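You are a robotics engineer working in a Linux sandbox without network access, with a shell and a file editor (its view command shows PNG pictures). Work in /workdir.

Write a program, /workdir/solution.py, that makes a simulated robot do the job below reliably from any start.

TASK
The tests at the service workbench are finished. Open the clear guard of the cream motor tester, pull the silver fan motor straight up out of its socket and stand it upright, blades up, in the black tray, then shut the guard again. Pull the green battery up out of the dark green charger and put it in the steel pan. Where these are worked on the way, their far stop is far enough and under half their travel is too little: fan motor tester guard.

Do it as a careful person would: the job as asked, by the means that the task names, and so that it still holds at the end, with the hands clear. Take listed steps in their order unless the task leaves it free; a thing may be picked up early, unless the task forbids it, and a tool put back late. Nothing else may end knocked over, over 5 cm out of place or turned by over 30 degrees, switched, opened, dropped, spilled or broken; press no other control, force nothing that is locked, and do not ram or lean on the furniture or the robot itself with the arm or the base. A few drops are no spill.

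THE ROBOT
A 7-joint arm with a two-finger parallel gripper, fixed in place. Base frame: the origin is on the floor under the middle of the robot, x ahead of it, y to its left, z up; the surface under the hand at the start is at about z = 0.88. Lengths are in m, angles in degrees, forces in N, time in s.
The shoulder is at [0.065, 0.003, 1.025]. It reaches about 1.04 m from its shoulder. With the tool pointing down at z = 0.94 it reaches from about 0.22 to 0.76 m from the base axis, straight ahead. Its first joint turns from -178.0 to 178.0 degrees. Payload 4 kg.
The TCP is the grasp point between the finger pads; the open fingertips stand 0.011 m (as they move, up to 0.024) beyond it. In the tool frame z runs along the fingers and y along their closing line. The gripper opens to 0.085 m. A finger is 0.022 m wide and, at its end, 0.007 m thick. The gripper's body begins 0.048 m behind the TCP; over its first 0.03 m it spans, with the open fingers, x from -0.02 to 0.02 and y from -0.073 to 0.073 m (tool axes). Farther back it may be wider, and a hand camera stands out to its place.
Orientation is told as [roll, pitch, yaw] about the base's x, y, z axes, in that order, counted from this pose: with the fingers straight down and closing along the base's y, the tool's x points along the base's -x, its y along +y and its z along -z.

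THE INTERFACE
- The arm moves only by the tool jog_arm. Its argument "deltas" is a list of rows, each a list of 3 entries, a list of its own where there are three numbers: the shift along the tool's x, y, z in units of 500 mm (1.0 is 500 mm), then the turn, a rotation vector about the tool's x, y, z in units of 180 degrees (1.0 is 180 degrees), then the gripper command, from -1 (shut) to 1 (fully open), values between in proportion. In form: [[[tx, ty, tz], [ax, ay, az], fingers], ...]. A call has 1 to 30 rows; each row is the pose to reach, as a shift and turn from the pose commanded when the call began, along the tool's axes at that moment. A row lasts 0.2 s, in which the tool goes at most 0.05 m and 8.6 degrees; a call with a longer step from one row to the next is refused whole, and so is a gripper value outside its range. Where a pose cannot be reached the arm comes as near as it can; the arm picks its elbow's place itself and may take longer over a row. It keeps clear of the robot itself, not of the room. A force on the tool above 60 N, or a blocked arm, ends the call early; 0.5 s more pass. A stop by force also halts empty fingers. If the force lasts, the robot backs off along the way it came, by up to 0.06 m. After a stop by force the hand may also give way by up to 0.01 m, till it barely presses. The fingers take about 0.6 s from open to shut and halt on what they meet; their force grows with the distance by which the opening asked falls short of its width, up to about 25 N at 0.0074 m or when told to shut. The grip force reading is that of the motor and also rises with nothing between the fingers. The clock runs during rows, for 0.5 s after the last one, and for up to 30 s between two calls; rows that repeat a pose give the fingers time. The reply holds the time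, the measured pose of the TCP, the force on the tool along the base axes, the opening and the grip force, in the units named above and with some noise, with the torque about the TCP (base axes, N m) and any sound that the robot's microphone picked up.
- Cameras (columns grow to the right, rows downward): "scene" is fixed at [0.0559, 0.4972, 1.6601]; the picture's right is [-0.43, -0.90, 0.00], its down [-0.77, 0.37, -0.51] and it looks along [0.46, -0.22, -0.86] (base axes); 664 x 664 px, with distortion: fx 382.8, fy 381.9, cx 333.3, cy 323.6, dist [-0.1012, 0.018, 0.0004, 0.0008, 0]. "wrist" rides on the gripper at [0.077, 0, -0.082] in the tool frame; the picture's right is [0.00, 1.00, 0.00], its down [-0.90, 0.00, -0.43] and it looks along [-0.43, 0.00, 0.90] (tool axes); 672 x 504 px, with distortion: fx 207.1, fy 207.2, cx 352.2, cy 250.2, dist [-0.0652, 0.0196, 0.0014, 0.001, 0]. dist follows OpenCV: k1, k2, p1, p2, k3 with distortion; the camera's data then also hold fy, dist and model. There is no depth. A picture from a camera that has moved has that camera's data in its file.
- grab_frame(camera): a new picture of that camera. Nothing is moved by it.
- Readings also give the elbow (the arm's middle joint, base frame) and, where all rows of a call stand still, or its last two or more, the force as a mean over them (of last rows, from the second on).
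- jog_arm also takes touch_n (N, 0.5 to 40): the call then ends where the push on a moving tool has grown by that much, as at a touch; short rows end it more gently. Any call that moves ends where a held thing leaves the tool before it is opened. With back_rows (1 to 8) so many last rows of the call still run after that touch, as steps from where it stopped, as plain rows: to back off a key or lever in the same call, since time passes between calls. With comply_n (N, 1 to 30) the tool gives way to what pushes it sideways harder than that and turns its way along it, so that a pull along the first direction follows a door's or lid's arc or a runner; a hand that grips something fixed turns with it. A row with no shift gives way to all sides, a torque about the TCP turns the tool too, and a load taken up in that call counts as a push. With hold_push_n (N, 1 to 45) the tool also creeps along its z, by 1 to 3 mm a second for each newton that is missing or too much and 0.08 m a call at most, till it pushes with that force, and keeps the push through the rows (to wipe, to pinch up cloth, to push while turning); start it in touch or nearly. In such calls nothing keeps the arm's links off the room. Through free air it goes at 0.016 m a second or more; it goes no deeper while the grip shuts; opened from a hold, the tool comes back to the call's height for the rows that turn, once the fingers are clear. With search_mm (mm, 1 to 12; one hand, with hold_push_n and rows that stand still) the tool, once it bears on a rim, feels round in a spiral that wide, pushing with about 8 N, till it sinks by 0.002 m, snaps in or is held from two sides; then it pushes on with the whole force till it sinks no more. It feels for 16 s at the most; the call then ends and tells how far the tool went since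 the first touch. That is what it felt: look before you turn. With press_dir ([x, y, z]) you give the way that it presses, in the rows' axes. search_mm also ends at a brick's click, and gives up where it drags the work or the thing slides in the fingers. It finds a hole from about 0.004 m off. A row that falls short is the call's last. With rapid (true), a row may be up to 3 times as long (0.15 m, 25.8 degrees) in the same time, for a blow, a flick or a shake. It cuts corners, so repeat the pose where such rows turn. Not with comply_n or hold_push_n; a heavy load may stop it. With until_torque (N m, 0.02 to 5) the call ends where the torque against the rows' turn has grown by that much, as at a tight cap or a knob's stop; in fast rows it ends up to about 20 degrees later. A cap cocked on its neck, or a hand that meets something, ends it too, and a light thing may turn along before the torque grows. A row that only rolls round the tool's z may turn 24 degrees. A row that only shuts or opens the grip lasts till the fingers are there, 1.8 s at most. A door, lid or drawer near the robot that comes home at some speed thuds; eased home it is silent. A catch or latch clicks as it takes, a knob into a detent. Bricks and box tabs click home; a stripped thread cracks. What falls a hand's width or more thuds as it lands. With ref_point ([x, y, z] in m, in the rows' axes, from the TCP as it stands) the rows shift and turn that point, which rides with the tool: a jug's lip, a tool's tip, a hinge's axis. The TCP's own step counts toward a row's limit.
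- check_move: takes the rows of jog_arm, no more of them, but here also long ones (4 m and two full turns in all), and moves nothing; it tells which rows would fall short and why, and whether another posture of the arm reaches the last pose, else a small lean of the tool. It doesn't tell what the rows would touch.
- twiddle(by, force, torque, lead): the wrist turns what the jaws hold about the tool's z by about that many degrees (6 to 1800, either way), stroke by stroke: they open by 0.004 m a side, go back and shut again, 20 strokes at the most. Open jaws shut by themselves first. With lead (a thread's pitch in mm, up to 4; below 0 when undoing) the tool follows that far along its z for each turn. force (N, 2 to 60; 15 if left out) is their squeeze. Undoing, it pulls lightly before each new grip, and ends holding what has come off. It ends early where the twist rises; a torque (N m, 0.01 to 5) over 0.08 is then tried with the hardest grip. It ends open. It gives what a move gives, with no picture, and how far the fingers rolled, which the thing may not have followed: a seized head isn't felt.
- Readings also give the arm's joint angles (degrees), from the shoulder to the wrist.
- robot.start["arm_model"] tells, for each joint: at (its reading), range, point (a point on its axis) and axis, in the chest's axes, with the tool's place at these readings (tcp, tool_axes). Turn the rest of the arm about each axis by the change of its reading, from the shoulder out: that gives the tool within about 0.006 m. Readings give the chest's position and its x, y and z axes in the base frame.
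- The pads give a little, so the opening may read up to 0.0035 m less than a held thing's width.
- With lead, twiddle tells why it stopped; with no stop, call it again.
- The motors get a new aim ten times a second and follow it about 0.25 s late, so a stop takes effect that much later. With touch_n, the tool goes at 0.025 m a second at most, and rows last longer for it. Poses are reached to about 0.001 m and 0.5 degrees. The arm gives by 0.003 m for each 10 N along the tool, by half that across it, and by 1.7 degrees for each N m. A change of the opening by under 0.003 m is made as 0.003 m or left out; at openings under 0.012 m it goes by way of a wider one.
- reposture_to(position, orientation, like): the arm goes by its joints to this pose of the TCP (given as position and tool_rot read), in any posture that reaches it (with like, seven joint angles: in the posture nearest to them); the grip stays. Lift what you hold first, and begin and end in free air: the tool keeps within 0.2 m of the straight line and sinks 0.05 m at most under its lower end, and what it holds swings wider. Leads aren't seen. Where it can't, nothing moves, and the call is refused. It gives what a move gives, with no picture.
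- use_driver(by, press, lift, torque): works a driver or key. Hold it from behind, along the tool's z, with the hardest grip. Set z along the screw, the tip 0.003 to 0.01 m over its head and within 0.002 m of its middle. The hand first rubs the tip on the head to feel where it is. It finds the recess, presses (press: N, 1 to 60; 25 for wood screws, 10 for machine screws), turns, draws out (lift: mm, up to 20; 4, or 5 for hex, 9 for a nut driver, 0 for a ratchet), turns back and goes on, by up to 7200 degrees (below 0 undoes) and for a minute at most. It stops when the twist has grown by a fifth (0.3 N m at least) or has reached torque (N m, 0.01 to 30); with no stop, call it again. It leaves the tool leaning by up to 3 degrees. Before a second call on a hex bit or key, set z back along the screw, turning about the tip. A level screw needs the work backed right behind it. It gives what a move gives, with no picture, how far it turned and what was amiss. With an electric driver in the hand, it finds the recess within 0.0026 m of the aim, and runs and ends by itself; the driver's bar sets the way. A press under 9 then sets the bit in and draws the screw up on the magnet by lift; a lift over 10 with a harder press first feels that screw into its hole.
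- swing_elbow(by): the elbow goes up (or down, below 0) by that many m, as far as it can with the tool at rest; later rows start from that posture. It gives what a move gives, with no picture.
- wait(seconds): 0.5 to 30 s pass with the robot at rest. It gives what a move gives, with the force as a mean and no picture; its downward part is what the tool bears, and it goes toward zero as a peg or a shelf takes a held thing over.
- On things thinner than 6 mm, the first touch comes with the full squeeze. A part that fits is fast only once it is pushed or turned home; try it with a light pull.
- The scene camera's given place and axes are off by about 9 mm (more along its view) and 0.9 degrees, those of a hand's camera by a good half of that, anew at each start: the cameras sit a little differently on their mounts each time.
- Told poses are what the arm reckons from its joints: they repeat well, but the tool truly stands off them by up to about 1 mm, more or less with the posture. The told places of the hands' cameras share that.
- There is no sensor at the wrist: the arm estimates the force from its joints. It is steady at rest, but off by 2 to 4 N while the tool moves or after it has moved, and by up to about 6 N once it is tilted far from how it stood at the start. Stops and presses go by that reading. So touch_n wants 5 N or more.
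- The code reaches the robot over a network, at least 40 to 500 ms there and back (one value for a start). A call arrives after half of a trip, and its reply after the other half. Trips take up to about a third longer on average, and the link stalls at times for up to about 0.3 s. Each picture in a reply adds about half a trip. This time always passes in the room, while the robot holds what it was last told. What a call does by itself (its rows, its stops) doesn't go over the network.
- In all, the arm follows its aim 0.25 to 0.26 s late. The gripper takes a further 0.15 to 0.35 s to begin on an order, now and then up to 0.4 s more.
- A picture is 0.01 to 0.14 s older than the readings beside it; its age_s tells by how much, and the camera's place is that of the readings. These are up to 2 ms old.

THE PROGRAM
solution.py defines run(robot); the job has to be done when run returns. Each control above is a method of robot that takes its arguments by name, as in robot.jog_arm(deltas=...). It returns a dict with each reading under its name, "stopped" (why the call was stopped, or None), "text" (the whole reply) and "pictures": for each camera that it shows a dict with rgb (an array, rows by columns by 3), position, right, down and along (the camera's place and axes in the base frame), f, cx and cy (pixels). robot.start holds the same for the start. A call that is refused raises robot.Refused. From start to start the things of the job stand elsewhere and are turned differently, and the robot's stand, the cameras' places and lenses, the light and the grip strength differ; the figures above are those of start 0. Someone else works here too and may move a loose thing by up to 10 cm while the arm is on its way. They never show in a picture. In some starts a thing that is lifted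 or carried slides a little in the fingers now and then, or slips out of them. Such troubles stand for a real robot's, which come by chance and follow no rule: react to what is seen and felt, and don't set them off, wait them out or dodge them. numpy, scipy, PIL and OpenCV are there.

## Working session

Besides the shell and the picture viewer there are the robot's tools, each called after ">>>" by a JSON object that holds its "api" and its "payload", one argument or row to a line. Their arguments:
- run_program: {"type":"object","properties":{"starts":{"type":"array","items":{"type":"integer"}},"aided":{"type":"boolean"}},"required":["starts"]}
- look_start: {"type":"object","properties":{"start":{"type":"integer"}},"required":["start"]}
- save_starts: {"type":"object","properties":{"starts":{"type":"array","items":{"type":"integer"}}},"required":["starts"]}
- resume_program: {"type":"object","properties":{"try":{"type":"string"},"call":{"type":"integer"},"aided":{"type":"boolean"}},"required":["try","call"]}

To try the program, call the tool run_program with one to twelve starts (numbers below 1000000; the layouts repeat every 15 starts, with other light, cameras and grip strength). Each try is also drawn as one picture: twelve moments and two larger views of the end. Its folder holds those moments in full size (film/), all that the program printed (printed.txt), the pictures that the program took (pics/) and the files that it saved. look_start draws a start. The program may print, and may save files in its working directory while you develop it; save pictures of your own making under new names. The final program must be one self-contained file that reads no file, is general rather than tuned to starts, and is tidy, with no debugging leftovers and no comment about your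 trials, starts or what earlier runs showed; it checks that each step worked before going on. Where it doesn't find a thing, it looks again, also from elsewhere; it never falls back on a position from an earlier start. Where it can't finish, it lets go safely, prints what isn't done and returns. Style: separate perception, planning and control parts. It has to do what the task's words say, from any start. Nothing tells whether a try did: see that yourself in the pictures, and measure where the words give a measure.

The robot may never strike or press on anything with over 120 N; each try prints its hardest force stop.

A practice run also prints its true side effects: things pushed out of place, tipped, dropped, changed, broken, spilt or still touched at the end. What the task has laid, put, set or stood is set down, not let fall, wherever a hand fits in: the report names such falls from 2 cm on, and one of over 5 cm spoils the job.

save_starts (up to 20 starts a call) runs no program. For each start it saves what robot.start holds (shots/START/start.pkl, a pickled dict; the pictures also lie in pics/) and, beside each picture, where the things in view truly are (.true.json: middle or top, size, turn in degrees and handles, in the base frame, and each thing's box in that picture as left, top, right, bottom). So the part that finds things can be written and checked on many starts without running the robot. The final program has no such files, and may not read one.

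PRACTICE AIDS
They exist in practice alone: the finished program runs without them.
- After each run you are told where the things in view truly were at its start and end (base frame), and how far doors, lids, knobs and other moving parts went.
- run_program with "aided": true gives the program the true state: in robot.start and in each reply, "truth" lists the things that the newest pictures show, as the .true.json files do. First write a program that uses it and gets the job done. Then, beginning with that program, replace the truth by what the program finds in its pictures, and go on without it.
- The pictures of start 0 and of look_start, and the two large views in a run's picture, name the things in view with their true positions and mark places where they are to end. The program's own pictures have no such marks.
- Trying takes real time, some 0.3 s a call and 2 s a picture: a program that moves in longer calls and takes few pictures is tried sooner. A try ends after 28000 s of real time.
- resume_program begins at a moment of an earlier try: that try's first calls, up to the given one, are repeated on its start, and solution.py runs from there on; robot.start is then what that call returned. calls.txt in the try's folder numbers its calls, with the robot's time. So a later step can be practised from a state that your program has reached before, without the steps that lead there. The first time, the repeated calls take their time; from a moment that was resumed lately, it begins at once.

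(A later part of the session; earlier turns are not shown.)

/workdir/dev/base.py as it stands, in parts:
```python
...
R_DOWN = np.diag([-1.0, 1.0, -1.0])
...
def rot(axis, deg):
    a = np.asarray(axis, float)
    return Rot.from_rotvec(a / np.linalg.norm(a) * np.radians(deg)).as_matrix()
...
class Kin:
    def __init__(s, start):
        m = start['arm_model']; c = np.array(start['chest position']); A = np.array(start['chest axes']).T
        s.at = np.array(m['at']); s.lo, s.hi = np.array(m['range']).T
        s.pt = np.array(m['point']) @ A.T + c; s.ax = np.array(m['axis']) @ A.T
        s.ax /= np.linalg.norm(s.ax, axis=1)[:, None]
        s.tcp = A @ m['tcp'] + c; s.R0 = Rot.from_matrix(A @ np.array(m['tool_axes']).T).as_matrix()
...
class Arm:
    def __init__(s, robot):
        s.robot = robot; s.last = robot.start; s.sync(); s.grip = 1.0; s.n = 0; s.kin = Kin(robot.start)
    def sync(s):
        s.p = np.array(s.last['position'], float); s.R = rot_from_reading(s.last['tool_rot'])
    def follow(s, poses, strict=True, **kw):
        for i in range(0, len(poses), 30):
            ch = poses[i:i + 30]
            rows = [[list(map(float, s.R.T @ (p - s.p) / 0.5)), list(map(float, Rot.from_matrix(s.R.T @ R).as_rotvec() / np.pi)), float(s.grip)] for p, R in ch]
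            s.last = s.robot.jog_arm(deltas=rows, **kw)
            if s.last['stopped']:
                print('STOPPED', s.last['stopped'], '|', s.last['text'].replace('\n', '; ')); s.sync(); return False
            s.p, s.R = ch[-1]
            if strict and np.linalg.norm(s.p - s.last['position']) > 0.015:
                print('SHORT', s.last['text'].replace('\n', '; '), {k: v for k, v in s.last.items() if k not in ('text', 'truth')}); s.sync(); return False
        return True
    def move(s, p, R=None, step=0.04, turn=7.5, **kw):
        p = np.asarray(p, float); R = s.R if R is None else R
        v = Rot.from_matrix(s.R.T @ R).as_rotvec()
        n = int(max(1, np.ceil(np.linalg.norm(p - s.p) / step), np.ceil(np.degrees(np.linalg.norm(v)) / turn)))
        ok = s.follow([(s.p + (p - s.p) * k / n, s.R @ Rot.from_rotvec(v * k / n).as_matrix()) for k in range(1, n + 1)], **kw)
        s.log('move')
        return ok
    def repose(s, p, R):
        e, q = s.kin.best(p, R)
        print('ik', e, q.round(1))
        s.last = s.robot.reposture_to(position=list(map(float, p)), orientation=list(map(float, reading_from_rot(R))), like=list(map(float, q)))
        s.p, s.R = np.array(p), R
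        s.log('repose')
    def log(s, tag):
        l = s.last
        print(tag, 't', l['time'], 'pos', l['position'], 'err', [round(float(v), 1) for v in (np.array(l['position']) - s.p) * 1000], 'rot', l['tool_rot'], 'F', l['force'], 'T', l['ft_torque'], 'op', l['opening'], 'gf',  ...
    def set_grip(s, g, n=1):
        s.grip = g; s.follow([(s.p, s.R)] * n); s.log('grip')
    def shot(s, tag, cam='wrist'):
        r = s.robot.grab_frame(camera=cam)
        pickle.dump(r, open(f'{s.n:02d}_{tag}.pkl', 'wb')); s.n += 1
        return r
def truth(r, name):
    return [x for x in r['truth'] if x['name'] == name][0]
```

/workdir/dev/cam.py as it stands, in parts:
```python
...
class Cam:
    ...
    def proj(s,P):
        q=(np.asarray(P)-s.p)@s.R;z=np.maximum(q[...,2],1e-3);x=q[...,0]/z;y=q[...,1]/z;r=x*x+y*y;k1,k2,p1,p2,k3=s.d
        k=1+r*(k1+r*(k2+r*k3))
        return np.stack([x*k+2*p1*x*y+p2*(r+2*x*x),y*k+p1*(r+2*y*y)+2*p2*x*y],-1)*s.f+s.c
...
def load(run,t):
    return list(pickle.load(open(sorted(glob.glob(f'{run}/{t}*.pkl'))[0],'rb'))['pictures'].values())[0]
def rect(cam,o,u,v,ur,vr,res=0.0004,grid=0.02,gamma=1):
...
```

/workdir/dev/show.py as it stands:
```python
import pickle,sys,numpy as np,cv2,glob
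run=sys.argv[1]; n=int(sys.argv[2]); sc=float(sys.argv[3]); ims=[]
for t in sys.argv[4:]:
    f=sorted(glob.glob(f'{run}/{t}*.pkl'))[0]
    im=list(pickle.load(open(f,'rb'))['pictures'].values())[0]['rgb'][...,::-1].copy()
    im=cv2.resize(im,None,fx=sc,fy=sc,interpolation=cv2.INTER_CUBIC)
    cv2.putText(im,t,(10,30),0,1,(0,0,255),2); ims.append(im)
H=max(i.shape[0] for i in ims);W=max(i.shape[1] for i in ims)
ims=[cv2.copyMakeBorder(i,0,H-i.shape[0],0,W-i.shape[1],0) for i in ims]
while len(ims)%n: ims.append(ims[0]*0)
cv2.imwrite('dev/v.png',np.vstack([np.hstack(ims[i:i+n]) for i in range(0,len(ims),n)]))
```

>>> {"api": "run_program", "payload": {
  "starts": [3],
  "aided": true
}}

```text
start 3: the program ran to its end; ended at 41 s after 33 calls; force stops 0; side effects: none; picture: runs/004_start3/film.png
truly, at the start (base frame, m): fan motor tester guard middle [0.57, 0.46, 1.0], turned to -0.0 degrees (shut 0.0, open 95.0); fan motor middle [0.575, 0.46, 0.959], turned -90.0 degrees; tray top [0.294, 0.554, 0.884], turned 99.0 degrees; tool battery middle [0.7, 0.105, 0.94], turned -90.0 degrees; red pan top [0.446, 0.11, 0.884], turned 172.0 degrees; drip pan middle [0.446, 0.11, 0.907], turned 172.0 degrees; temperature logger middle [0.315, -0.103, 0.891], turned -87.0 degrees; temperature logger middle [0.315, -0.163, 0.891], turned -87.0 degrees; temperature logger middle [0.315, -0.223, 0.891], turned -85.0 degrees; battery charger power switch middle [0.655, -0.045, 0.921], turned to -7.0 degrees (shut -7.0, open 7.0); fan motor tester power switch middle [0.405, 0.36, 0.936], turned to -7.0 degrees (shut -7.0, open 7.0); temperature logger middle [0.315, -0.283, 0.891], turned -92.0 degrees; fan motor tester test key middle [0.405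, 0.42, 0.934], slid to -0.0 (shut 0.0, open 0.003)
truly, at the end (base frame, m): fan motor tester guard middle [0.71, 0.46, 1.089], turned to 94.8 degrees (shut 0.0, open 95.0); fan motor middle [0.575, 0.46, 0.959], turned -90.0 degrees; tray top [0.294, 0.554, 0.884], turned 99.0 degrees; tool battery middle [0.7, 0.105, 0.94], turned -90.0 degrees; red pan top [0.446, 0.11, 0.884], turned 172.0 degrees; fan motor blades middle [0.574, 0.46, 0.996], turned to 0.0 degrees (shut 0.0, open 360.0); motor capacitor middle [0.715, 0.646, 0.92], turned -88.0 degrees; filter drier middle [0.813, 0.6, 0.904], turned -86.0 degrees; fan motor tester test key middle [0.405, 0.42, 0.934], slid to -0.0 (shut 0.0, open 0.003); fan motor tester power switch middle [0.405, 0.36, 0.936], turned to -7.0 degrees (shut -7.0, open 7.0); motor capacitor middle [0.712, 0.697, 0.92], turned -85.0 degrees
truly, parts that move: fan motor tester guard turns from 0 (shut) to 95 (open) degrees: -0 at the start, -0 to 94.8 on the way, 94.8 at the end; battery charger power switch turns from -7 (shut) to 7 (open) degrees: -7 at the start, -7 to -7 on the way, -7 at the end; fan motor tester power switch turns from -7 (shut) to 7 (open) degrees: -7 at the start, -7 to -7 on the way, -7 at the end; fan motor tester test key slides from 0 (shut) to 3 (open) mm: -0 at the start, -0 to -0 on the way, -0 at the end; fan motor blades turns from 0 (shut) to 360 (open) degrees: 0 at the start, 0 to 0 on the way, 0 at the end; flaring tool screw turns from 0 (shut) to 720 (open) degrees: 0 at the start, 0 to 0 on the way, 0 at the end
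.8, 17.0, -70.9] F [-4.6, -0.4, -1.6] T [-0.1, 0.27, 0.15] op 0.0116 gf 33.5 q [41.7, 15.4, -14.0, 89.6, 40.5, 31.3, 20.9]
55 move t 25.3 pos [0.5481, 0.4585, 1.1876] err [-1.2, 0.2, 0.1] rot [50.3, 16.7, -71.0] F [-4.6, -0.7, -0.6] T [-0.19, 0.67, 0.05] op 0.0116 gf 33.7 q [37.5, 17.7, -16.3, 82.0, 35.6, 34.6, 29.1]
65 move t 26.5 pos [0.5866, 0.4584, 1.2068] err [-0.3, 0.1, -0.0] rot [50.8, 16.5, -71.1] F [-3.8, -0.7, -0.6] T [-0.24, 0.37, 0.16] op 0.0116 gf 33.5 q [33.9, 21.1, -18.2, 74.2, 32.3, 37.4, 36.0]
75 move t 27.6 pos [0.6268, 0.4584, 1.2184] err [-0.4, 0.1, -0.8] rot [51.2, 16.2, -71.2] F [-4.9, -0.7, 0.6] T [-0.15, 0.36, -0.18] op 0.0116 gf 33.4 q [31.2, 25.3, -19.6, 66.4, 30.3, 40.1, 41.5]
85 move t 28.8 pos [0.669, 0.4582, 1.2236] err [-0.1, -0.1, -0.9] rot [51.7, 16.1, -71.0] F [-4.1, -0.7, -0.2] T [-0.12, 0.45, -0.26] op 0.0116 gf 33.9 q [28.9, 30.2, -20.9, 58.3, 28.7, 42.2, 46.7]
90 move t 29.7 pos [0.6902, 0.4582, 1.2235] err [-0.0, -0.1, -0.8] rot [52.3, 16.0, -70.9] F [-2.6, 1.1, -0.7] T [-0.09, 0.4, -0.36] op 0.0116 gf 33.3 q [28.1, 32.6, -21.3, 54.8, 28.4, 42.5, 48.8]
93 move t 30.5 pos [0.7017, 0.458, 1.2228] err [-1.2, -0.3, -0.6] rot [52.2, 16.0, -71.0] F [-3.4, -0.8, -0.6] T [-0.15, 0.52, -0.15] op 0.0116 gf 33.7 q [27.8, 34.2, -21.6, 52.1, 28.1, 43.6, 50.1]
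95 move t 31.3 pos [0.7105, 0.4581, 1.2219] err [-0.8, -0.2, -0.5] rot [52.2, 15.9, -71.0] F [-2.4, -0.2, -0.6] T [-0.23, 0.38, -0.13] op 0.0116 gf 33.8 q [27.5, 35.4, -21.8, 50.3, 27.8, 44.0, 51.1]
grip t 32.7 pos [0.7112, 0.4584, 1.223] err [-0.1, 0.1, 0.6] rot [52.8, 15.7, -70.3] F [-1.1, -1.1, 0.8] T [-0.1, 0.1, 0.28] op 0.0299 gf 0.0 q [27.2, 35.2, -22.0, 50.8, 27.9, 43.2, 51.6]
move t 33.6 pos [0.6689, 0.4328, 1.2571] err [-0.7, -0.2, -0.2] rot [52.8, 15.7, -70.3] F [-2.1, -1.9, 0.1] T [0.15, 0.14, 0.23] op 0.0299 gf 0.0 q [25.3, 27.7, -23.2, 57.2, 26.4, 44.4, 51.2]
grip t 35.0 pos [0.6694, 0.4332, 1.2575] err [-0.2, 0.2, 0.2] rot [52.7, 15.7, -70.3] F [-2.3, -1.6, 0.3] T [0.09, -0.02, 0.21] op 0.0853 gf 0.1 q [25.4, 27.9, -23.2, 56.9, 26.3, 44.5, 51.3]
{'name': 'fan motor tester guard', 'centre': [0.71, 0.46, 1.089], 'handles': [[0.713, 0.46, 1.22]], 'moves': 'turns', 'axis': [0.0, 1.0, 0.0], 'pivot': [0.681, 0.46, 0.98], 'now': 94.8, 'shut_open': [0.0, 95.0]}
{'name': 'fan motor tester guard', 'centre': [0.71, 0.46, 1.089], 'handles': [[0.713, 0.46, 1.22]], 'moves': 'turns', 'axis': [0.0, 1.0, 0.0], 'pivot': [0.681, 0.46, 0.98], 'now': 94.8, 'shut_open': [0.0, 95.0]}
```

```bash
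cd /workdir; sed -n 4,22p runs/004_start3/printed.txt | cut -c1-230; python3 dev/show.py runs/004_start3 3 0.9 00 02 03 04 05 06
```

```text
move t 1.3 pos [0.3715, 0.0328, 1.1592] err [0.3, 0.2, 0.0] rot [0.0, 0.0, 0.1] F [-1.6, 0.5, -0.3] T [-0.12, -0.16, 0.0] op 0.0853 gf 0.0 q [103.4, -17.8, 74.2, 87.5, 17.3, 97.2, 152.4]
ik 1.1885427138895153e-09 [ 67.7   7.8   0.  118.7  72.3  27.  -26.8]
repose t 11.0 pos [0.3744, 0.4172, 1.0559] err [-0.5, -0.5, -0.2] rot [48.0, 17.3, -71.5] F [-0.1, -1.5, 0.9] T [-0.12, 0.22, 0.28] op 0.0853 gf 0.1 q [66.4, 7.8, -1.5, 118.9, 73.1, 27.1, -27.4]
grip t 12.2 pos [0.3754, 0.4175, 1.0564] err [0.5, -0.2, 0.3] rot [48.0, 17.4, -71.5] F [-0.6, -1.6, 0.8] T [-0.06, 0.3, 0.23] op 0.0296 gf 0.0 q [66.3, 7.8, -1.4, 118.8, 73.1, 26.9, -27.2]
move t 13.2 pos [0.4196, 0.4465, 1.0097] err [-0.2, -0.8, -1.5] rot [47.8, 17.3, -71.6] F [-1.6, -1.8, 1.3] T [-0.13, 0.25, 0.26] op 0.0296 gf 0.0 q [64.6, 17.6, 2.4, 116.2, 89.8, 21.3, -42.6]
move t 14.8 pos [0.4364, 0.4587, 0.9944] err [-0.0, 0.4, -0.2] rot [47.9, 17.3, -71.5] F [-1.4, -1.2, -0.1] T [-0.08, 0.03, 0.21] op 0.0296 gf 0.1 q [63.5, 21.2, 2.8, 114.4, 95.9, 20.1, -48.2]
grip t 16.2 pos [0.4371, 0.4585, 0.9953] err [0.7, 0.2, 0.7] rot [48.0, 17.2, -71.4] F [0.3, -0.2, 2.5] T [-0.18, -0.08, 0.05] op 0.0116 gf 33.9 q [63.4, 21.1, 2.9, 114.3, 95.6, 20.0, -47.6]
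1 move t 17.1 pos [0.4369, 0.4585, 0.9961] err [0.2, 0.2, -2.7] rot [47.7, 17.2, -71.4] F [-0.3, -0.6, -3.3] T [-0.15, 0.06, 0.1] op 0.0116 gf 34.1 q [63.3, 21.0, 2.9, 114.0, 94.0, 19.7, -45.8]
2 move t 17.9 pos [0.4373, 0.4586, 1.001] err [0.3, 0.3, -2.0] rot [47.5, 17.3, -71.4] F [-0.5, -0.9, -4.1] T [-0.05, 0.25, 0.16] op 0.0116 gf 34.2 q [63.0, 20.4, 2.8, 113.5, 90.6, 19.4, -42.2]
4 move t 18.7 pos [0.4379, 0.4586, 1.0094] err [0.0, 0.3, -2.0] rot [47.5, 17.3, -71.4] F [-0.6, -0.1, -4.5] T [-0.15, 0.39, 0.18] op 0.0116 gf 33.3 q [62.6, 19.6, 2.3, 112.7, 86.3, 19.5, -37.5]
8 move t 19.6 pos [0.4398, 0.4587, 1.0256] err [-0.6, 0.4, -2.5] rot [47.5, 17.3, -71.4] F [-1.3, -0.7, -4.2] T [-0.31, 0.5, 0.18] op 0.0116 gf 33.9 q [61.0, 18.2, 0.6, 111.0, 78.4, 20.3, -28.6]
15 move t 20.6 pos [0.4465, 0.4585, 1.0557] err [-1.3, 0.2, -1.1] rot [48.1, 17.0, -71.5] F [-3.4, -1.4, -1.4] T [-0.28, 0.37, 0.14] op 0.0116 gf 33.9 q [58.0, 16.2, -2.6, 107.7, 68.2, 22.9, -16.6]
25 move t 21.7 pos [0.4614, 0.4584, 1.0946] err [-2.7, 0.1, -1.1] rot [48.5, 16.9, -71.4] F [-5.0, -2.5, -0.7] T [-0.16, 0.62, 0.38] op 0.0116 gf 33.2 q [52.5, 14.6, -7.3, 102.2, 56.2, 26.2, -1.5]
35 move t 22.9 pos [0.4849, 0.4586, 1.1314] err [-2.1, 0.3, 0.3] rot [49.0, 16.7, -71.3] F [-5.4, -0.1, -0.2] T [-0.27, 0.57, -0.12] op 0.0116 gf 33.8 q [46.9, 14.4, -11.2, 95.8, 47.0, 29.3, 11.1]
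45 move t 24.1 pos [0.5137, 0.4585, 1.1617] err [-2.0, 0.2, -0.4] rot [49.8, 17.0, -70.9] F [-4.6, -0.4, -1.6] T [-0.1, 0.27, 0.15] op 0.0116 gf 33.5 q [41.7, 15.4, -14.0, 89.6, 40.5, 31.3, 20.9]
55 move t 25.3 pos [0.5481, 0.4585, 1.1876] err [-1.2, 0.2, 0.1] rot [50.3, 16.7, -71.0] F [-4.6, -0.7, -0.6] T [-0.19, 0.67, 0.05] op 0.0116 gf 33.7 q [37.5, 17.7, -16.3, 82.0, 35.6, 34.6, 29.1]
65 move t 26.5 pos [0.5866, 0.4584, 1.2068] err [-0.3, 0.1, -0.0] rot [50.8, 16.5, -71.1] F [-3.8, -0.7, -0.6] T [-0.24, 0.37, 0.16] op 0.0116 gf 33.5 q [33.9, 21.1, -18.2, 74.2, 32.3, 37.4, 36.0]
75 move t 27.6 pos [0.6268, 0.4584, 1.2184] err [-0.4, 0.1, -0.8] rot [51.2, 16.2, -71.2] F [-4.9, -0.7, 0.6] T [-0.15, 0.36, -0.18] op 0.0116 gf 33.4 q [31.2, 25.3, -19.6, 66.4, 30.3, 40.1, 41.5]
85 move t 28.8 pos [0.669, 0.4582, 1.2236] err [-0.1, -0.1, -0.9] rot [51.7, 16.1, -71.0] F [-4.1, -0.7, -0.2] T [-0.12, 0.45, -0.26] op 0.0116 gf 33.9 q [28.9, 30.2, -20.9, 58.3, 28.7, 42.2, 46.7]
```

View /workdir/dev/v.png

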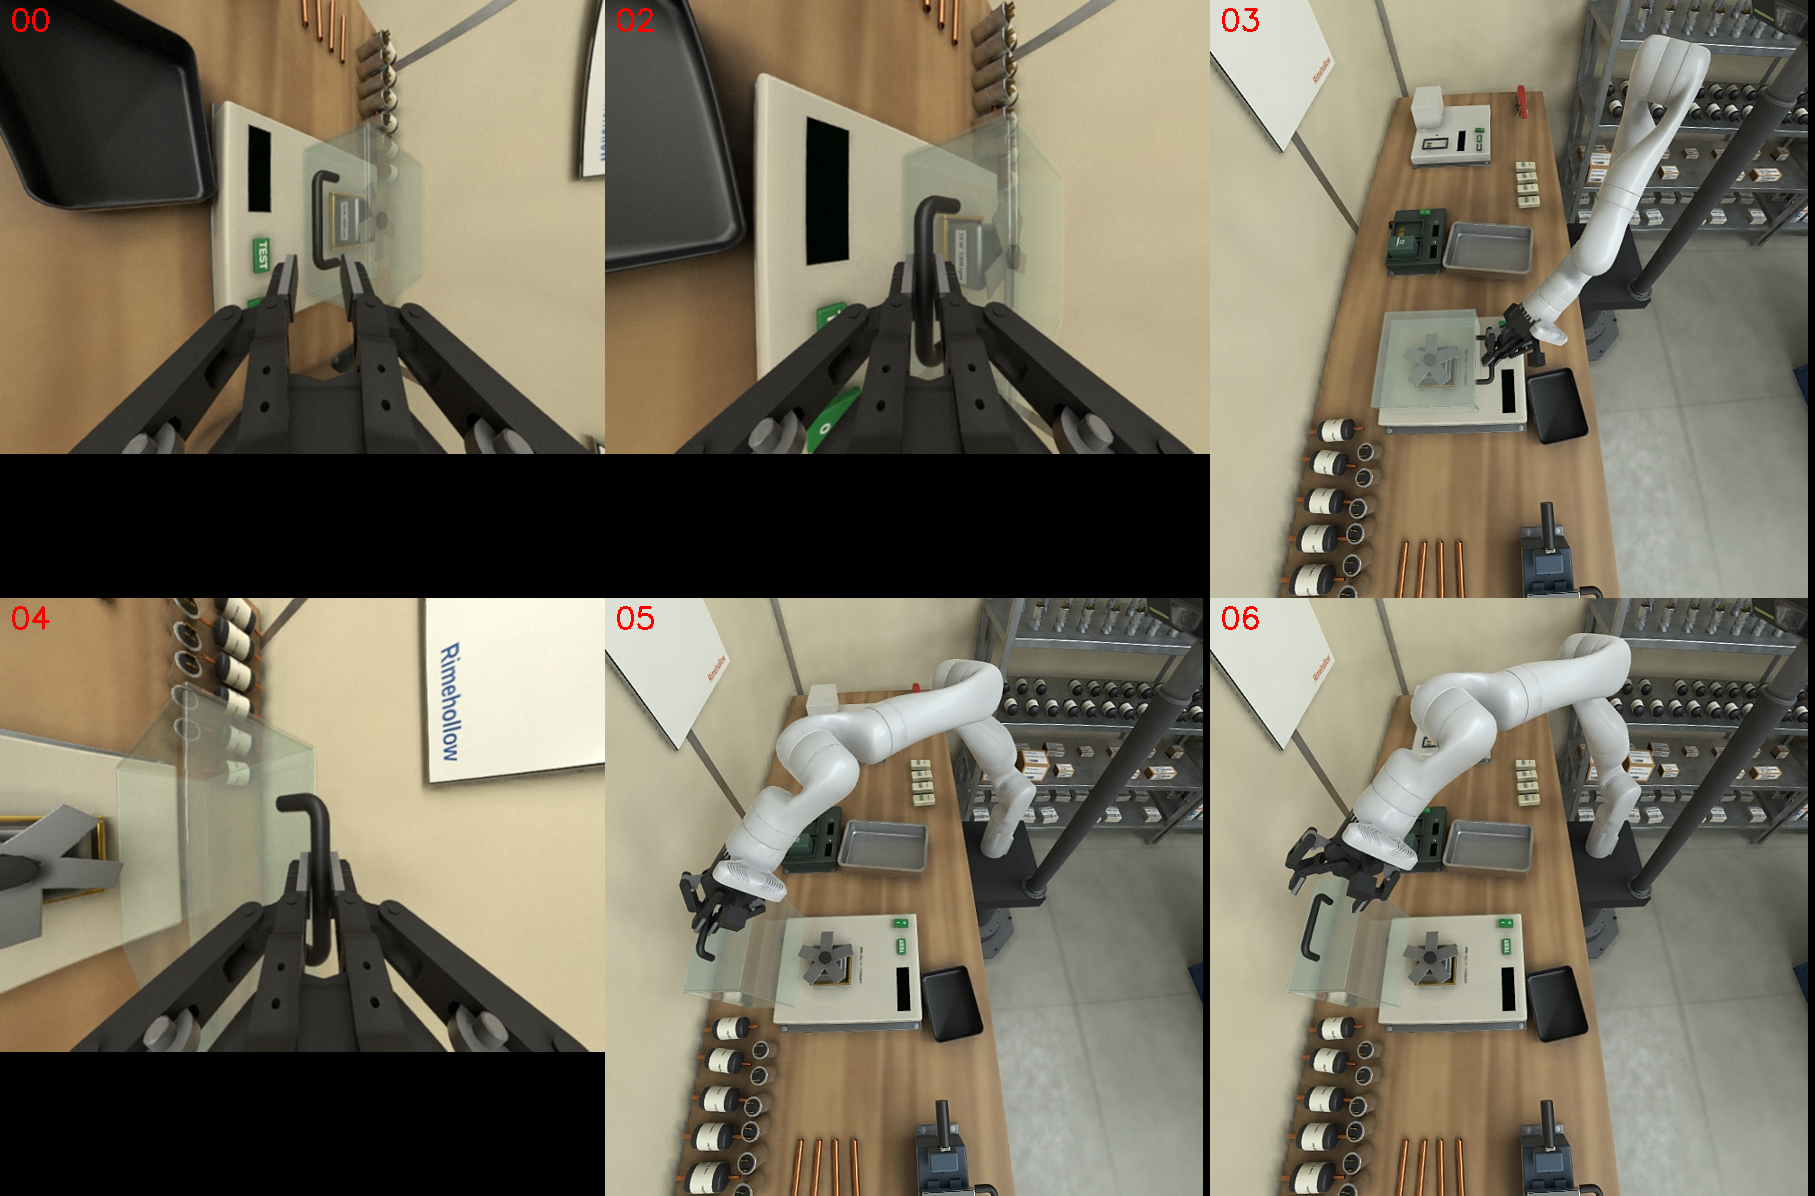

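```bash
cd /workdir; tail -5 runs/004_start3/calls.txt; python3 - <<'E'
import pickle
d=pickle.load(open('/workdir/shots/3/start.pkl','rb'))
open('/workdir/dev/model3.py','w').write('START3='+repr({k:d[k] for k in ('arm_model','chest position','chest axes')})+'\n')
E
sed -i "s/s.kin = Kin(robot.start)/s.kin = Kin(robot.start if 'arm_model' in robot.start else START3)/" dev/base.py
cat > dev/e3.py <<'E'
def run(robot):
    print(list(robot.start))
    a = Arm.__new__(Arm); a.robot = robot; a.last = robot.wait(seconds=0.5); a.sync(); a.grip = 1; a.n = 0; a.kin = Kin(START3)
    m = np.array([0.575, 0.46, 0.959]); F = np.eye(3)
    def look(tag, o, d, pitch, yaw=0, roll=0, rep=False):
        R = F @ rot(Z, yaw) @ rot(Y, -pitch) @ R_DOWN @ rot(Z, roll)
        if rep: a.repose(o + F @ np.array(d), R)
        elif not a.move(o + F @ np.array(d), R): raise SystemExit
        a.follow([(a.p, a.R)] * 2)
        a.shot(tag)
    a.move(m + [-0.08, -0.03, 0.25])
    look('m0', m, [-0.08, 0, 0.2], 20)
    look('m1', m, [0.0, 0, 0.09], 20)
    look('m2', m, [-0.08, 0, 0.07], 30)
    look('m3', m, [-0.09, 0, 0.04], 45)
    look('m3b', m, [-0.1, 0, 0.08], 30)
    look('m4', m, [-0.07, -0.07, 0.06], 30, 30)
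    look('m5', m, [-0.07, -0.07, 0.04], 50, 30)
    look('m6', m, [-0.09, -0.07, 0.07], 30, 20)
    look('m7', m, [-0.09, -0.07, 0.04], 40, 30, 90)
    a.shot('s', 'scene')
    look('m8', m, [-0.09, -0.07, 0.04], 40, 30, 180)
    look('m9', m, [-0.09, -0.07, 0.14], 30, 30, 180)
E
cat dev/model3.py dev/base.py dev/e3.py > solution.py
```

```text
29 33.6 s jog_arm
30 35.0 s jog_arm
31 35.0 s grab_frame
32 40.6 s wait
33 40.6 s grab_frame
```

>>> {"api": "resume_program", "payload": {
  "try": "004_start3",
  "call": 32,
  "aided": true
}}

```text
start 3: the program ran to its end; ended at 75 s after 36 calls; force stops 0; side effects: none; picture: runs/005_start3/film.png
truly, at the start (base frame, m): fan motor tester guard middle [0.57, 0.46, 1.0], turned to -0.0 degrees (shut 0.0, open 95.0); fan motor middle [0.575, 0.46, 0.959], turned -90.0 degrees; tray top [0.294, 0.554, 0.884], turned 99.0 degrees; tool battery middle [0.7, 0.105, 0.94], turned -90.0 degrees; red pan top [0.446, 0.11, 0.884], turned 172.0 degrees; drip pan middle [0.446, 0.11, 0.907], turned 172.0 degrees; temperature logger middle [0.315, -0.103, 0.891], turned -87.0 degrees; temperature logger middle [0.315, -0.163, 0.891], turned -87.0 degrees; temperature logger middle [0.315, -0.223, 0.891], turned -85.0 degrees; battery charger power switch middle [0.655, -0.045, 0.921], turned to -7.0 degrees (shut -7.0, open 7.0); fan motor tester power switch middle [0.405, 0.36, 0.936], turned to -7.0 degrees (shut -7.0, open 7.0); temperature logger middle [0.315, -0.283, 0.891], turned -92.0 degrees; fan motor tester test key middle [0.405, 0.42, 0.934], slid to -0.0 (shut 0.0, open 0.003)
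truly, at the end (base frame, m): fan motor tester guard middle [0.71, 0.46, 1.089], turned to 94.8 degrees (shut 0.0, open 95.0); fan motor middle [0.575, 0.46, 0.959], turned -90.0 degrees; tray top [0.294, 0.554, 0.884], turned 99.0 degrees; tool battery middle [0.7, 0.105, 0.94], turned -90.0 degrees; fan motor blades middle [0.574, 0.46, 0.996], turned to 0.0 degrees (shut 0.0, open 360.0); fan motor tester power switch middle [0.405, 0.36, 0.936], turned to -7.0 degrees (shut -7.0, open 7.0); fan motor tester test key middle [0.405, 0.42, 0.934], slid to -0.0 (shut 0.0, open 0.003); deli tray middle [0.294, 0.554, 0.9], turned 99.0 degrees; drip pan middle [0.446, 0.11, 0.907], turned 172.0 degrees; motor capacitor middle [0.715, 0.646, 0.92], turned -88.0 degrees; flaring tool screw middle [0.345, 0.78, 1.023], turned to 0.0 degrees (shut 0.0, open 720.0); motor capacitor middle [0.712, 0.697, 0.92], turned -85.0 degrees; filter drier middle [0.813, 0.6, 0.904], turned -86.0 degrees
truly, parts that move: fan motor tester guard turns from 0 (shut) to 95 (open) degrees: -0 at the start, -0 to 94.8 on the way, 94.8 at the end; battery charger power switch turns from -7 (shut) to 7 (open) degrees: -7 at the start, -7 to -7 on the way, -7 at the end; fan motor tester power switch turns from -7 (shut) to 7 (open) degrees: -7 at the start, -7 to -7 on the way, -7 at the end; fan motor tester test key slides from 0 (shut) to 3 (open) mm: -0 at the start, -0 to -0 on the way, -0 at the end; fan motor blades turns from 0 (shut) to 360 (open) degrees: 0 at the start, 0 to 0 on the way, 0 at the end; flaring tool screw turns from 0 (shut) to 720 (open) degrees: 0 at the start, 0 to 0 on the way, 0 at the end
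['stopped', 'text', 'time', 'position', 'tool_rot', 'force', 'mean force', 'ft_torque', 'opening', 'grip_force', 'joint angles', 'elbow', 'chest position', 'chest axes', 'truth', 'pictures', 'arm_model']
move t 43.4 pos [0.4947, 0.4303, 1.2095] err [-0.3, 0.3, 0.5] rot [52.9, 15.7, -70.3] F [-1.0, -0.2, -0.3] T [-0.11, -0.07, 0.07] op 0.0853 gf 0.0 q [38.8, 9.2, -17.5, 90.6, 40.3, 34.8, 23.0]
move t 46.5 pos [0.4946, 0.4604, 1.1586] err [-0.4, 0.4, -0.4] rot [-0.1, -19.9, 0.0] F [-1.3, -0.2, 0.2] T [-0.12, -0.12, 0.09] op 0.0853 gf 0.0 q [46.6, 42.0, -29.3, 30.5, 38.2, 100.1, 122.7]
move t 48.9 pos [0.5752, 0.4601, 1.0489] err [0.2, 0.1, -0.1] rot [0.0, -19.9, -0.2] F [-0.4, -0.8, 1.7] T [0.09, 0.14, 0.04] op 0.0853 gf 0.1 q [39.5, 48.7, -28.7, 38.7, 38.0, 85.2, 122.8]
move t 51.3 pos [0.4954, 0.4599, 1.029] err [0.4, -0.1, 0.0] rot [0.2, -30.2, -0.1] F [0.2, -1.3, 1.2] T [0.1, 0.35, 0.15] op 0.0853 gf 0.0 q [44.0, 36.5, -27.4, 70.0, 46.8, 69.0, 100.5]
move t 53.5 pos [0.4856, 0.4604, 0.9982] err [0.6, 0.4, -0.8] rot [-0.2, -45.2, -0.1] F [0.3, -1.2, 1.6] T [0.12, 0.43, 0.27] op 0.0853 gf 0.0 q [54.4, 35.4, -18.8, 85.9, 64.6, 60.6, 76.9]
move t 55.7 pos [0.4757, 0.4605, 1.0387] err [0.7, 0.5, -0.3] rot [0.0, -29.8, -0.1] F [-0.3, -1.0, 0.3] T [0.06, 0.14, 0.08] op 0.0853 gf 0.0 q [45.6, 35.0, -27.2, 70.6, 45.6, 70.6, 99.8]
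move t 58.1 pos [0.5045, 0.391, 1.0188] err [-0.5, 1.0, -0.2] rot [0.2, -30.4, 30.2] F [-1.5, -0.6, 0.3] T [0.04, 0.0, 0.16] op 0.0853 gf 0.0 q [16.9, 27.1, -41.9, 92.1, 42.0, 44.1, 134.3]
move t 61.1 pos [0.505, 0.3906, 0.9986] err [0.0, 0.6, -0.4] rot [-0.1, -49.9, 30.1] F [-1.5, -0.2, 1.0] T [-0.06, 0.29, 0.03] op 0.0853 gf 0.0 q [39.1, 20.3, -12.0, 115.2, 102.5, 18.6, 66.7]
move t 64.0 pos [0.4849, 0.3904, 1.0285] err [-0.1, 0.4, -0.5] rot [0.0, -29.9, 20.2] F [-1.2, -0.9, 0.7] T [0.17, 0.21, 0.05] op 0.0853 gf 0.0 q [29.6, 23.6, -29.7, 91.2, 38.6, 48.3, 124.2]
move t 67.8 pos [0.4842, 0.3907, 0.9986] err [-0.8, 0.7, -0.4] rot [40.3, 0.2, -60.1] F [0.4, -1.1, 1.0] T [-0.02, 0.32, 0.33] op 0.0853 gf 0.2 q [48.6, 18.4, -0.4, 108.6, 41.1, 18.6, 35.6]
move t 72.1 pos [0.4846, 0.3908, 0.9983] err [-0.4, 0.8, -0.7] rot [0.0, 40.1, -150.3] F [-0.6, -1.0, 1.1] T [0.01, 0.14, 0.31] op 0.0853 gf 0.1 q [66.3, 19.0, 22.5, 108.9, 16.0, 15.4, -31.8]
move t 74.3 pos [0.4843, 0.3905, 1.0987] err [-0.7, 0.5, -0.3] rot [-0.1, 29.9, -150.3] F [-0.2, 0.4, 0.6] T [-0.2, 0.1, 0.08] op 0.0853 gf 0.0 q [56.0, 16.4, 12.3, 85.1, 5.3, 50.0, -17.7]
```

```bash
cd /workdir; python3 - <<'E'
import sys;sys.path.insert(0,'dev')
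from cam import *
r='runs/005_start3';a=[]
for t in ('01','02','03','05','06','08','10','11'):
    c=Cam(load(r,t));u=c.proj([0.575,0.46,0.97])
    im=cv2.resize(cv2.getRectSubPix(np.ascontiguousarray(c.rgb[...,::-1]),(220,220),tuple(u)),(480,480),interpolation=cv2.INTER_CUBIC)
    cv2.putText(im,t,(10,30),0,1,(0,0,255),2);a.append((255*(im/255.)**0.75).astype('uint8'))
cv2.imwrite('dev/v.png',np.vstack([np.hstack(a[:4]),np.hstack(a[4:])]))
E
```

```text
(no output)
```

View /workdir/dev/v.png

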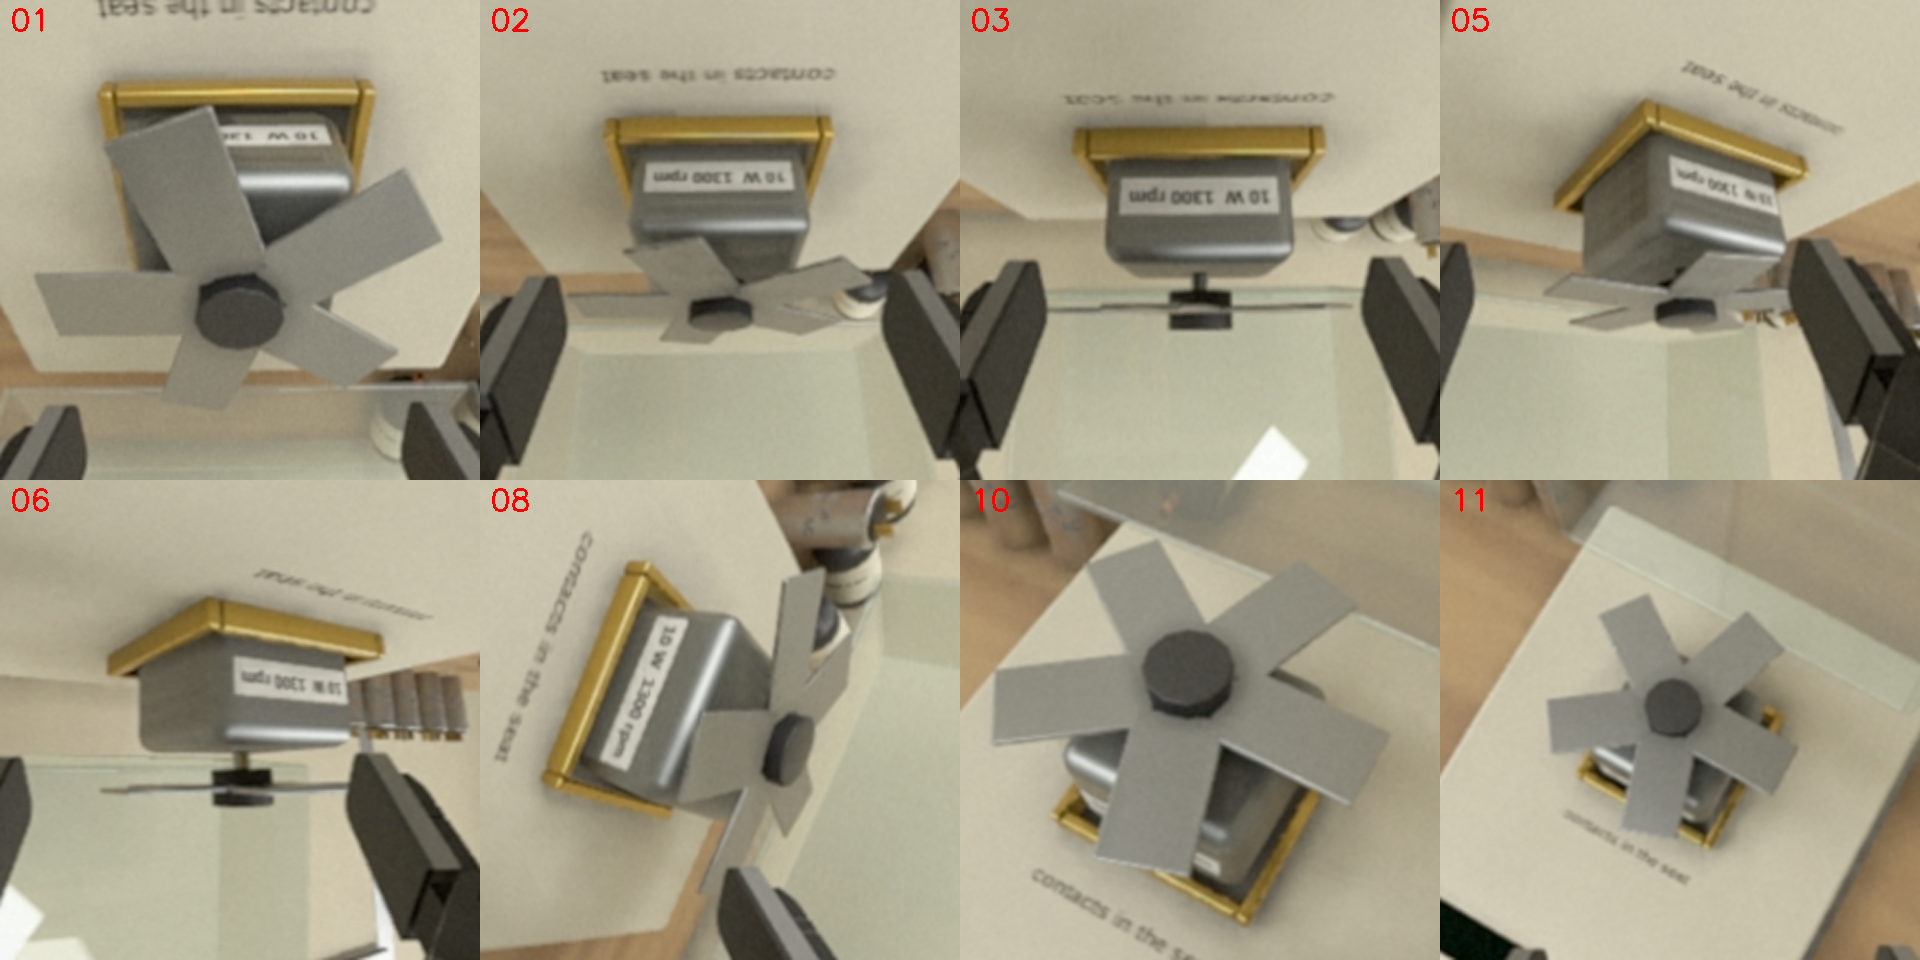

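```bash
cd /workdir; python3 - <<'E'
import sys;sys.path.insert(0,'dev')
from cam import *
r='runs/005_start3'
a=[rect(Cam(load(r,t)),[0.575+x,0.46,0.9],[0,1,0],[0,0,1],(-.07,.07),(0.02,.115),res=0.0002,grid=0.01,gamma=.75) for t,x in (('03',0),('03',-0.028),('03',-0.044))]
a+=[rect(Cam(load(r,'01')),[0.575,0.46,0.996],[0,1,0],[1,0,0],(-.07,.07),(-0.07,.025),res=0.0002,grid=0.01,gamma=.75)]
cv2.imwrite('dev/v.png',np.vstack([np.hstack(a[:2]),np.hstack(a[2:])]))
E
cat > dev/e3.py <<'E'
def run(robot):
    a = Arm(robot); a.grip = 1
    m = np.array([0.575, 0.46, 0.0]); F = np.eye(3)
    a.move(m + [-0.08, -0.03, 1.2])
    R = rot(Y, -10) @ R_DOWN
    a.move(m + [-0.03, 0, 1.06], R)
    a.set_grip(-1)
    a.move(m + [0.0, -0.045, 1.035], R)
    a.move(m + [0.0, -0.045, 1.008], R, touch_n=5, step=0.002)
    a.shot('blade')
    a.move(m + [0.0, -0.045, 1.04], R)
    a.move(m + [0.0, 0, 1.04], R)
    a.move(m + [0.0, 0, 1.015], R, touch_n=5, step=0.002)
    a.shot('hub')
    a.move(m + [0.0, 0, 1.04], R)
    print(truth(a.shot('x'), 'fan motor blades'))
E
cat dev/model3.py dev/base.py dev/e3.py > solution.py
```

```text
(no output)
```

View /workdir/dev/v.png

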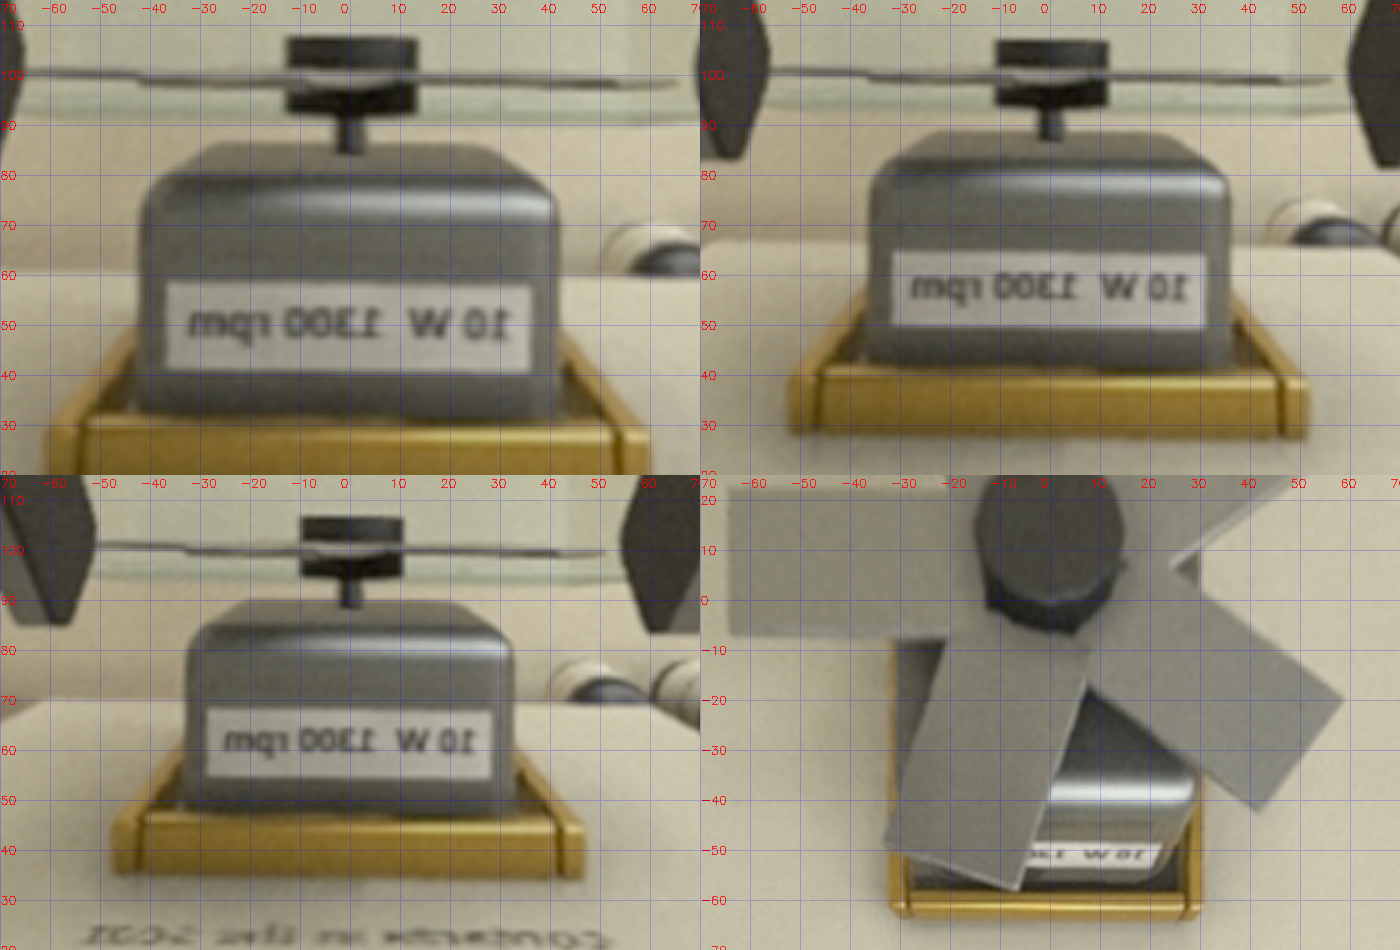

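>>> {"api": "resume_program", "payload": {
  "try": "004_start3",
  "call": 32,
  "aided": true
}}

```text
start 3: the program ran to its end; ended at 55 s after 12 calls; force stops 0; side effects: none; picture: runs/006_start3/film.png
truly, at the start (base frame, m): fan motor tester guard middle [0.57, 0.46, 1.0], turned to -0.0 degrees (shut 0.0, open 95.0); fan motor middle [0.575, 0.46, 0.959], turned -90.0 degrees; tray top [0.294, 0.554, 0.884], turned 99.0 degrees; tool battery middle [0.7, 0.105, 0.94], turned -90.0 degrees; red pan top [0.446, 0.11, 0.884], turned 172.0 degrees; drip pan middle [0.446, 0.11, 0.907], turned 172.0 degrees; temperature logger middle [0.315, -0.103, 0.891], turned -87.0 degrees; temperature logger middle [0.315, -0.163, 0.891], turned -87.0 degrees; temperature logger middle [0.315, -0.223, 0.891], turned -85.0 degrees; battery charger power switch middle [0.655, -0.045, 0.921], turned to -7.0 degrees (shut -7.0, open 7.0); fan motor tester power switch middle [0.405, 0.36, 0.936], turned to -7.0 degrees (shut -7.0, open 7.0); temperature logger middle [0.315, -0.283, 0.891], turned -92.0 degrees; fan motor tester test key middle [0.405, 0.42, 0.934], slid to -0.0 (shut 0.0, open 0.003)
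truly, at the end (base frame, m): fan motor tester guard middle [0.71, 0.46, 1.089], turned to 94.8 degrees (shut 0.0, open 95.0); fan motor middle [0.575, 0.46, 0.959], turned -90.0 degrees; tray top [0.294, 0.554, 0.884], turned 99.0 degrees; tool battery middle [0.7, 0.105, 0.94], turned -90.0 degrees; red pan top [0.446, 0.11, 0.884], turned 172.0 degrees; fan motor blades middle [0.574, 0.46, 0.996], turned to 0.0 degrees (shut 0.0, open 360.0); fan motor tester test key middle [0.405, 0.42, 0.934], slid to -0.0 (shut 0.0, open 0.003); fan motor tester power switch middle [0.405, 0.36, 0.936], turned to -7.0 degrees (shut -7.0, open 7.0); motor capacitor middle [0.715, 0.646, 0.92], turned -88.0 degrees; motor capacitor middle [0.712, 0.697, 0.92], turned -85.0 degrees; filter drier middle [0.813, 0.6, 0.904], turned -86.0 degrees; deli tray middle [0.294, 0.554, 0.9], turned 99.0 degrees; motor capacitor middle [0.717, 0.754, 0.92], turned -88.0 degrees; filter drier middle [0.818, 0.67, 0.904], turned -96.0 degrees; motor capacitor middle [0.717, 0.798, 0.92], turned -97.0 degrees; flaring tool screw middle [0.345, 0.78, 1.023], turned to 0.0 degrees (shut 0.0, open 720.0)
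truly, parts that move: fan motor tester guard turns from 0 (shut) to 95 (open) degrees: -0 at the start, -0 to 94.8 on the way, 94.8 at the end; battery charger power switch turns from -7 (shut) to 7 (open) degrees: -7 at the start, -7 to -7 on the way, -7 at the end; fan motor tester power switch turns from -7 (shut) to 7 (open) degrees: -7 at the start, -7 to -7 on the way, -7 at the end; fan motor tester test key slides from 0 (shut) to 3 (open) mm: -0 at the start, -0 to -0 on the way, -0 at the end; fan motor blades turns from 0 (shut) to 360 (open) degrees: 0 at the start, 0 to 0 on the way, 0 at the end; flaring tool screw turns from 0 (shut) to 720 (open) degrees: 0 at the start, 0 to 0 on the way, 0 at the end
h as was asked; the commanded pose now lies on the row's line, as far along as the tool got | time: 50.1; position: [0.5754, 0.4151, 1.0291]; tool_rot: [0.0, -10.1, 0.0]; force: [0.1, -1.7, 2.3]; ft_torque: [0.19, 0.23, 0.11]; opening: 0.0; grip_force: 24.1; joint angles: [31.3, 50.5, -36.4, 38.4, 35.4, 90.3, 127.4]; elbow: [0.339, 0.1619, 1.2949]; joints allow a turn about the tool's z of: [320.0, -50.0]; chest position: [0.0, 0.0001, 1.0248]; chest axes: [[1.0, 0.0, 0.0], [0.0, 1.0, 0.0], [0.0, 0.0, 1.0]]; stopped in row 6: the force on the tool changed by as much as was asked; the commanded pose now lies on the row's line, as far along as the tool got
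move t 50.1 pos [0.5754, 0.4151, 1.0291] err [0.0, 0.0, 0.0] rot [0.0, -10.1, 0.0] F [0.1, -1.7, 2.3] T [0.19, 0.23, 0.11] op 0.0 gf 24.1 q [31.3, 50.5, -36.4, 38.4, 35.4, 90.3, 127.4]
move t 50.9 pos [0.5744, 0.4152, 1.0401] err [-0.6, 0.2, 0.1] rot [0.1, -10.1, 0.1] F [-0.9, -1.4, 0.6] T [0.05, -0.09, 0.09] op 0.0 gf 26.3 q [31.8, 50.3, -36.3, 36.5, 35.4, 92.0, 128.1]
move t 51.9 pos [0.5743, 0.4601, 1.0395] err [-0.7, 0.1, -0.5] rot [0.0, -10.0, 0.0] F [-0.4, -1.8, 0.2] T [0.14, 0.05, 0.06] op 0.0 gf 26.1 q [40.2, 57.8, -33.7, 18.3, 37.2, 100.1, 131.1]
STOPPED stopped in row 9: the force on the tool changed by as much as was asked; the commanded pose now lies on the row's line, as far along as the tool got | time: 54.2; position: [0.575, 0.4602, 1.029]; tool_rot: [0.0, -10.1, 0.0]; force: [-0.3, -0.7, 1.9]; ft_torque: [-0.05, 0.07, 0.01]; opening: 0.0; grip_force: 24.2; joint angles: [39.2, 57.2, -33.9, 22.2, 36.8, 97.4, 129.8]; elbow: [0.337, 0.217, 1.2559]; joints allow a turn about the tool's z of: [310.0, -40.0]; chest position: [0.0, 0.0001, 1.0248]; chest axes: [[1.0, 0.0, 0.0], [0.0, 1.0, 0.0], [0.0, 0.0, 1.0]]; stopped in row 9: the force on the tool changed by as much as was asked; the commanded pose now lies on the row's line, as far along as the tool got
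move t 54.2 pos [0.575, 0.4602, 1.029] err [0.0, 0.0, 0.0] rot [0.0, -10.1, 0.0] F [-0.3, -0.7, 1.9] T [-0.05, 0.07, 0.01] op 0.0 gf 24.2 q [39.2, 57.2, -33.9, 22.2, 36.8, 97.4, 129.8]
move t 55.1 pos [0.5749, 0.4602, 1.0393] err [-0.1, 0.2, -0.7] rot [0.0, -10.0, 0.0] F [0.2, -1.0, 0.5] T [0.04, 0.01, -0.02] op 0.0 gf 26.1 q [40.2, 57.8, -33.5, 18.3, 37.0, 99.9, 131.2]
{'name': 'fan motor blades', 'centre': [0.574, 0.46, 0.996], 'moves': 'turns', 'axis': [-0.01, 0.0, 1.0], 'pivot': [0.574, 0.46, 0.99], 'now': 0.0, 'shut_open': [0.0, 360.0]}
```

```bash
cd /workdir; python3 - <<'E'
s=open('dev/base.py').read()
s=s.replace("""print('STOPPED', s.last['stopped'], '|', s.last['text'].replace('\\n', '; '))""","""print('STOPPED', s.last['stopped'][:70])""")
s=s.replace("""print('SHORT', s.last['text'].replace('\\n', '; '), {k: v for k, v in s.last.items() if k not in ('text', 'truth')})""","""print('SHORT', [x for x in s.last['text'].split('\\n') if 'reach' in x])""")
s=s.replace("""        s.log('move')
""","""        if log: s.log('move')
""").replace("turn=7.5, **kw","turn=7.5, log=True, **kw")
open('dev/base.py','w').write(s)
E
cat > dev/e3.py <<'E'
def run(robot):
    a = Arm(robot); a.grip = 1
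    m = np.array([0.575, 0.46, 0.0]); F = np.eye(3)
    a.move(m + [-0.08, -0.03, 1.2])
    R = rot(Y, -10) @ R_DOWN
    a.move(m + [-0.03, 0, 1.06], R)
    a.set_grip(-1)
    tip = R[:, 2] * 0.024
    for d in [(0, -0.03), (0, -0.06), (0, -0.069), (0, -0.076), (-0.035, -0.048), (-0.052, -0.055), (-0.062, -0.062), (-0.06, 0.02), (-0.07, -0.02), (-0.08, -0.02), (-0.02, 0.02)]:
        a.move(m + [d[0], d[1], 1.015] - tip, R, log=False)
        ok = a.move(m + [d[0], d[1], 0.984] - tip, R, touch_n=7, step=0.002, log=False)
        print(d, ok, (np.array(a.last['position']) + tip - m).round(4), a.last['force'])
        a.move(m + [d[0], d[1], 1.015] - tip, R, log=False)
    print(truth(a.shot('x'), 'fan motor blades'))
E
cat dev/model3.py dev/base.py dev/e3.py > solution.py
```

```text
(no output)
```

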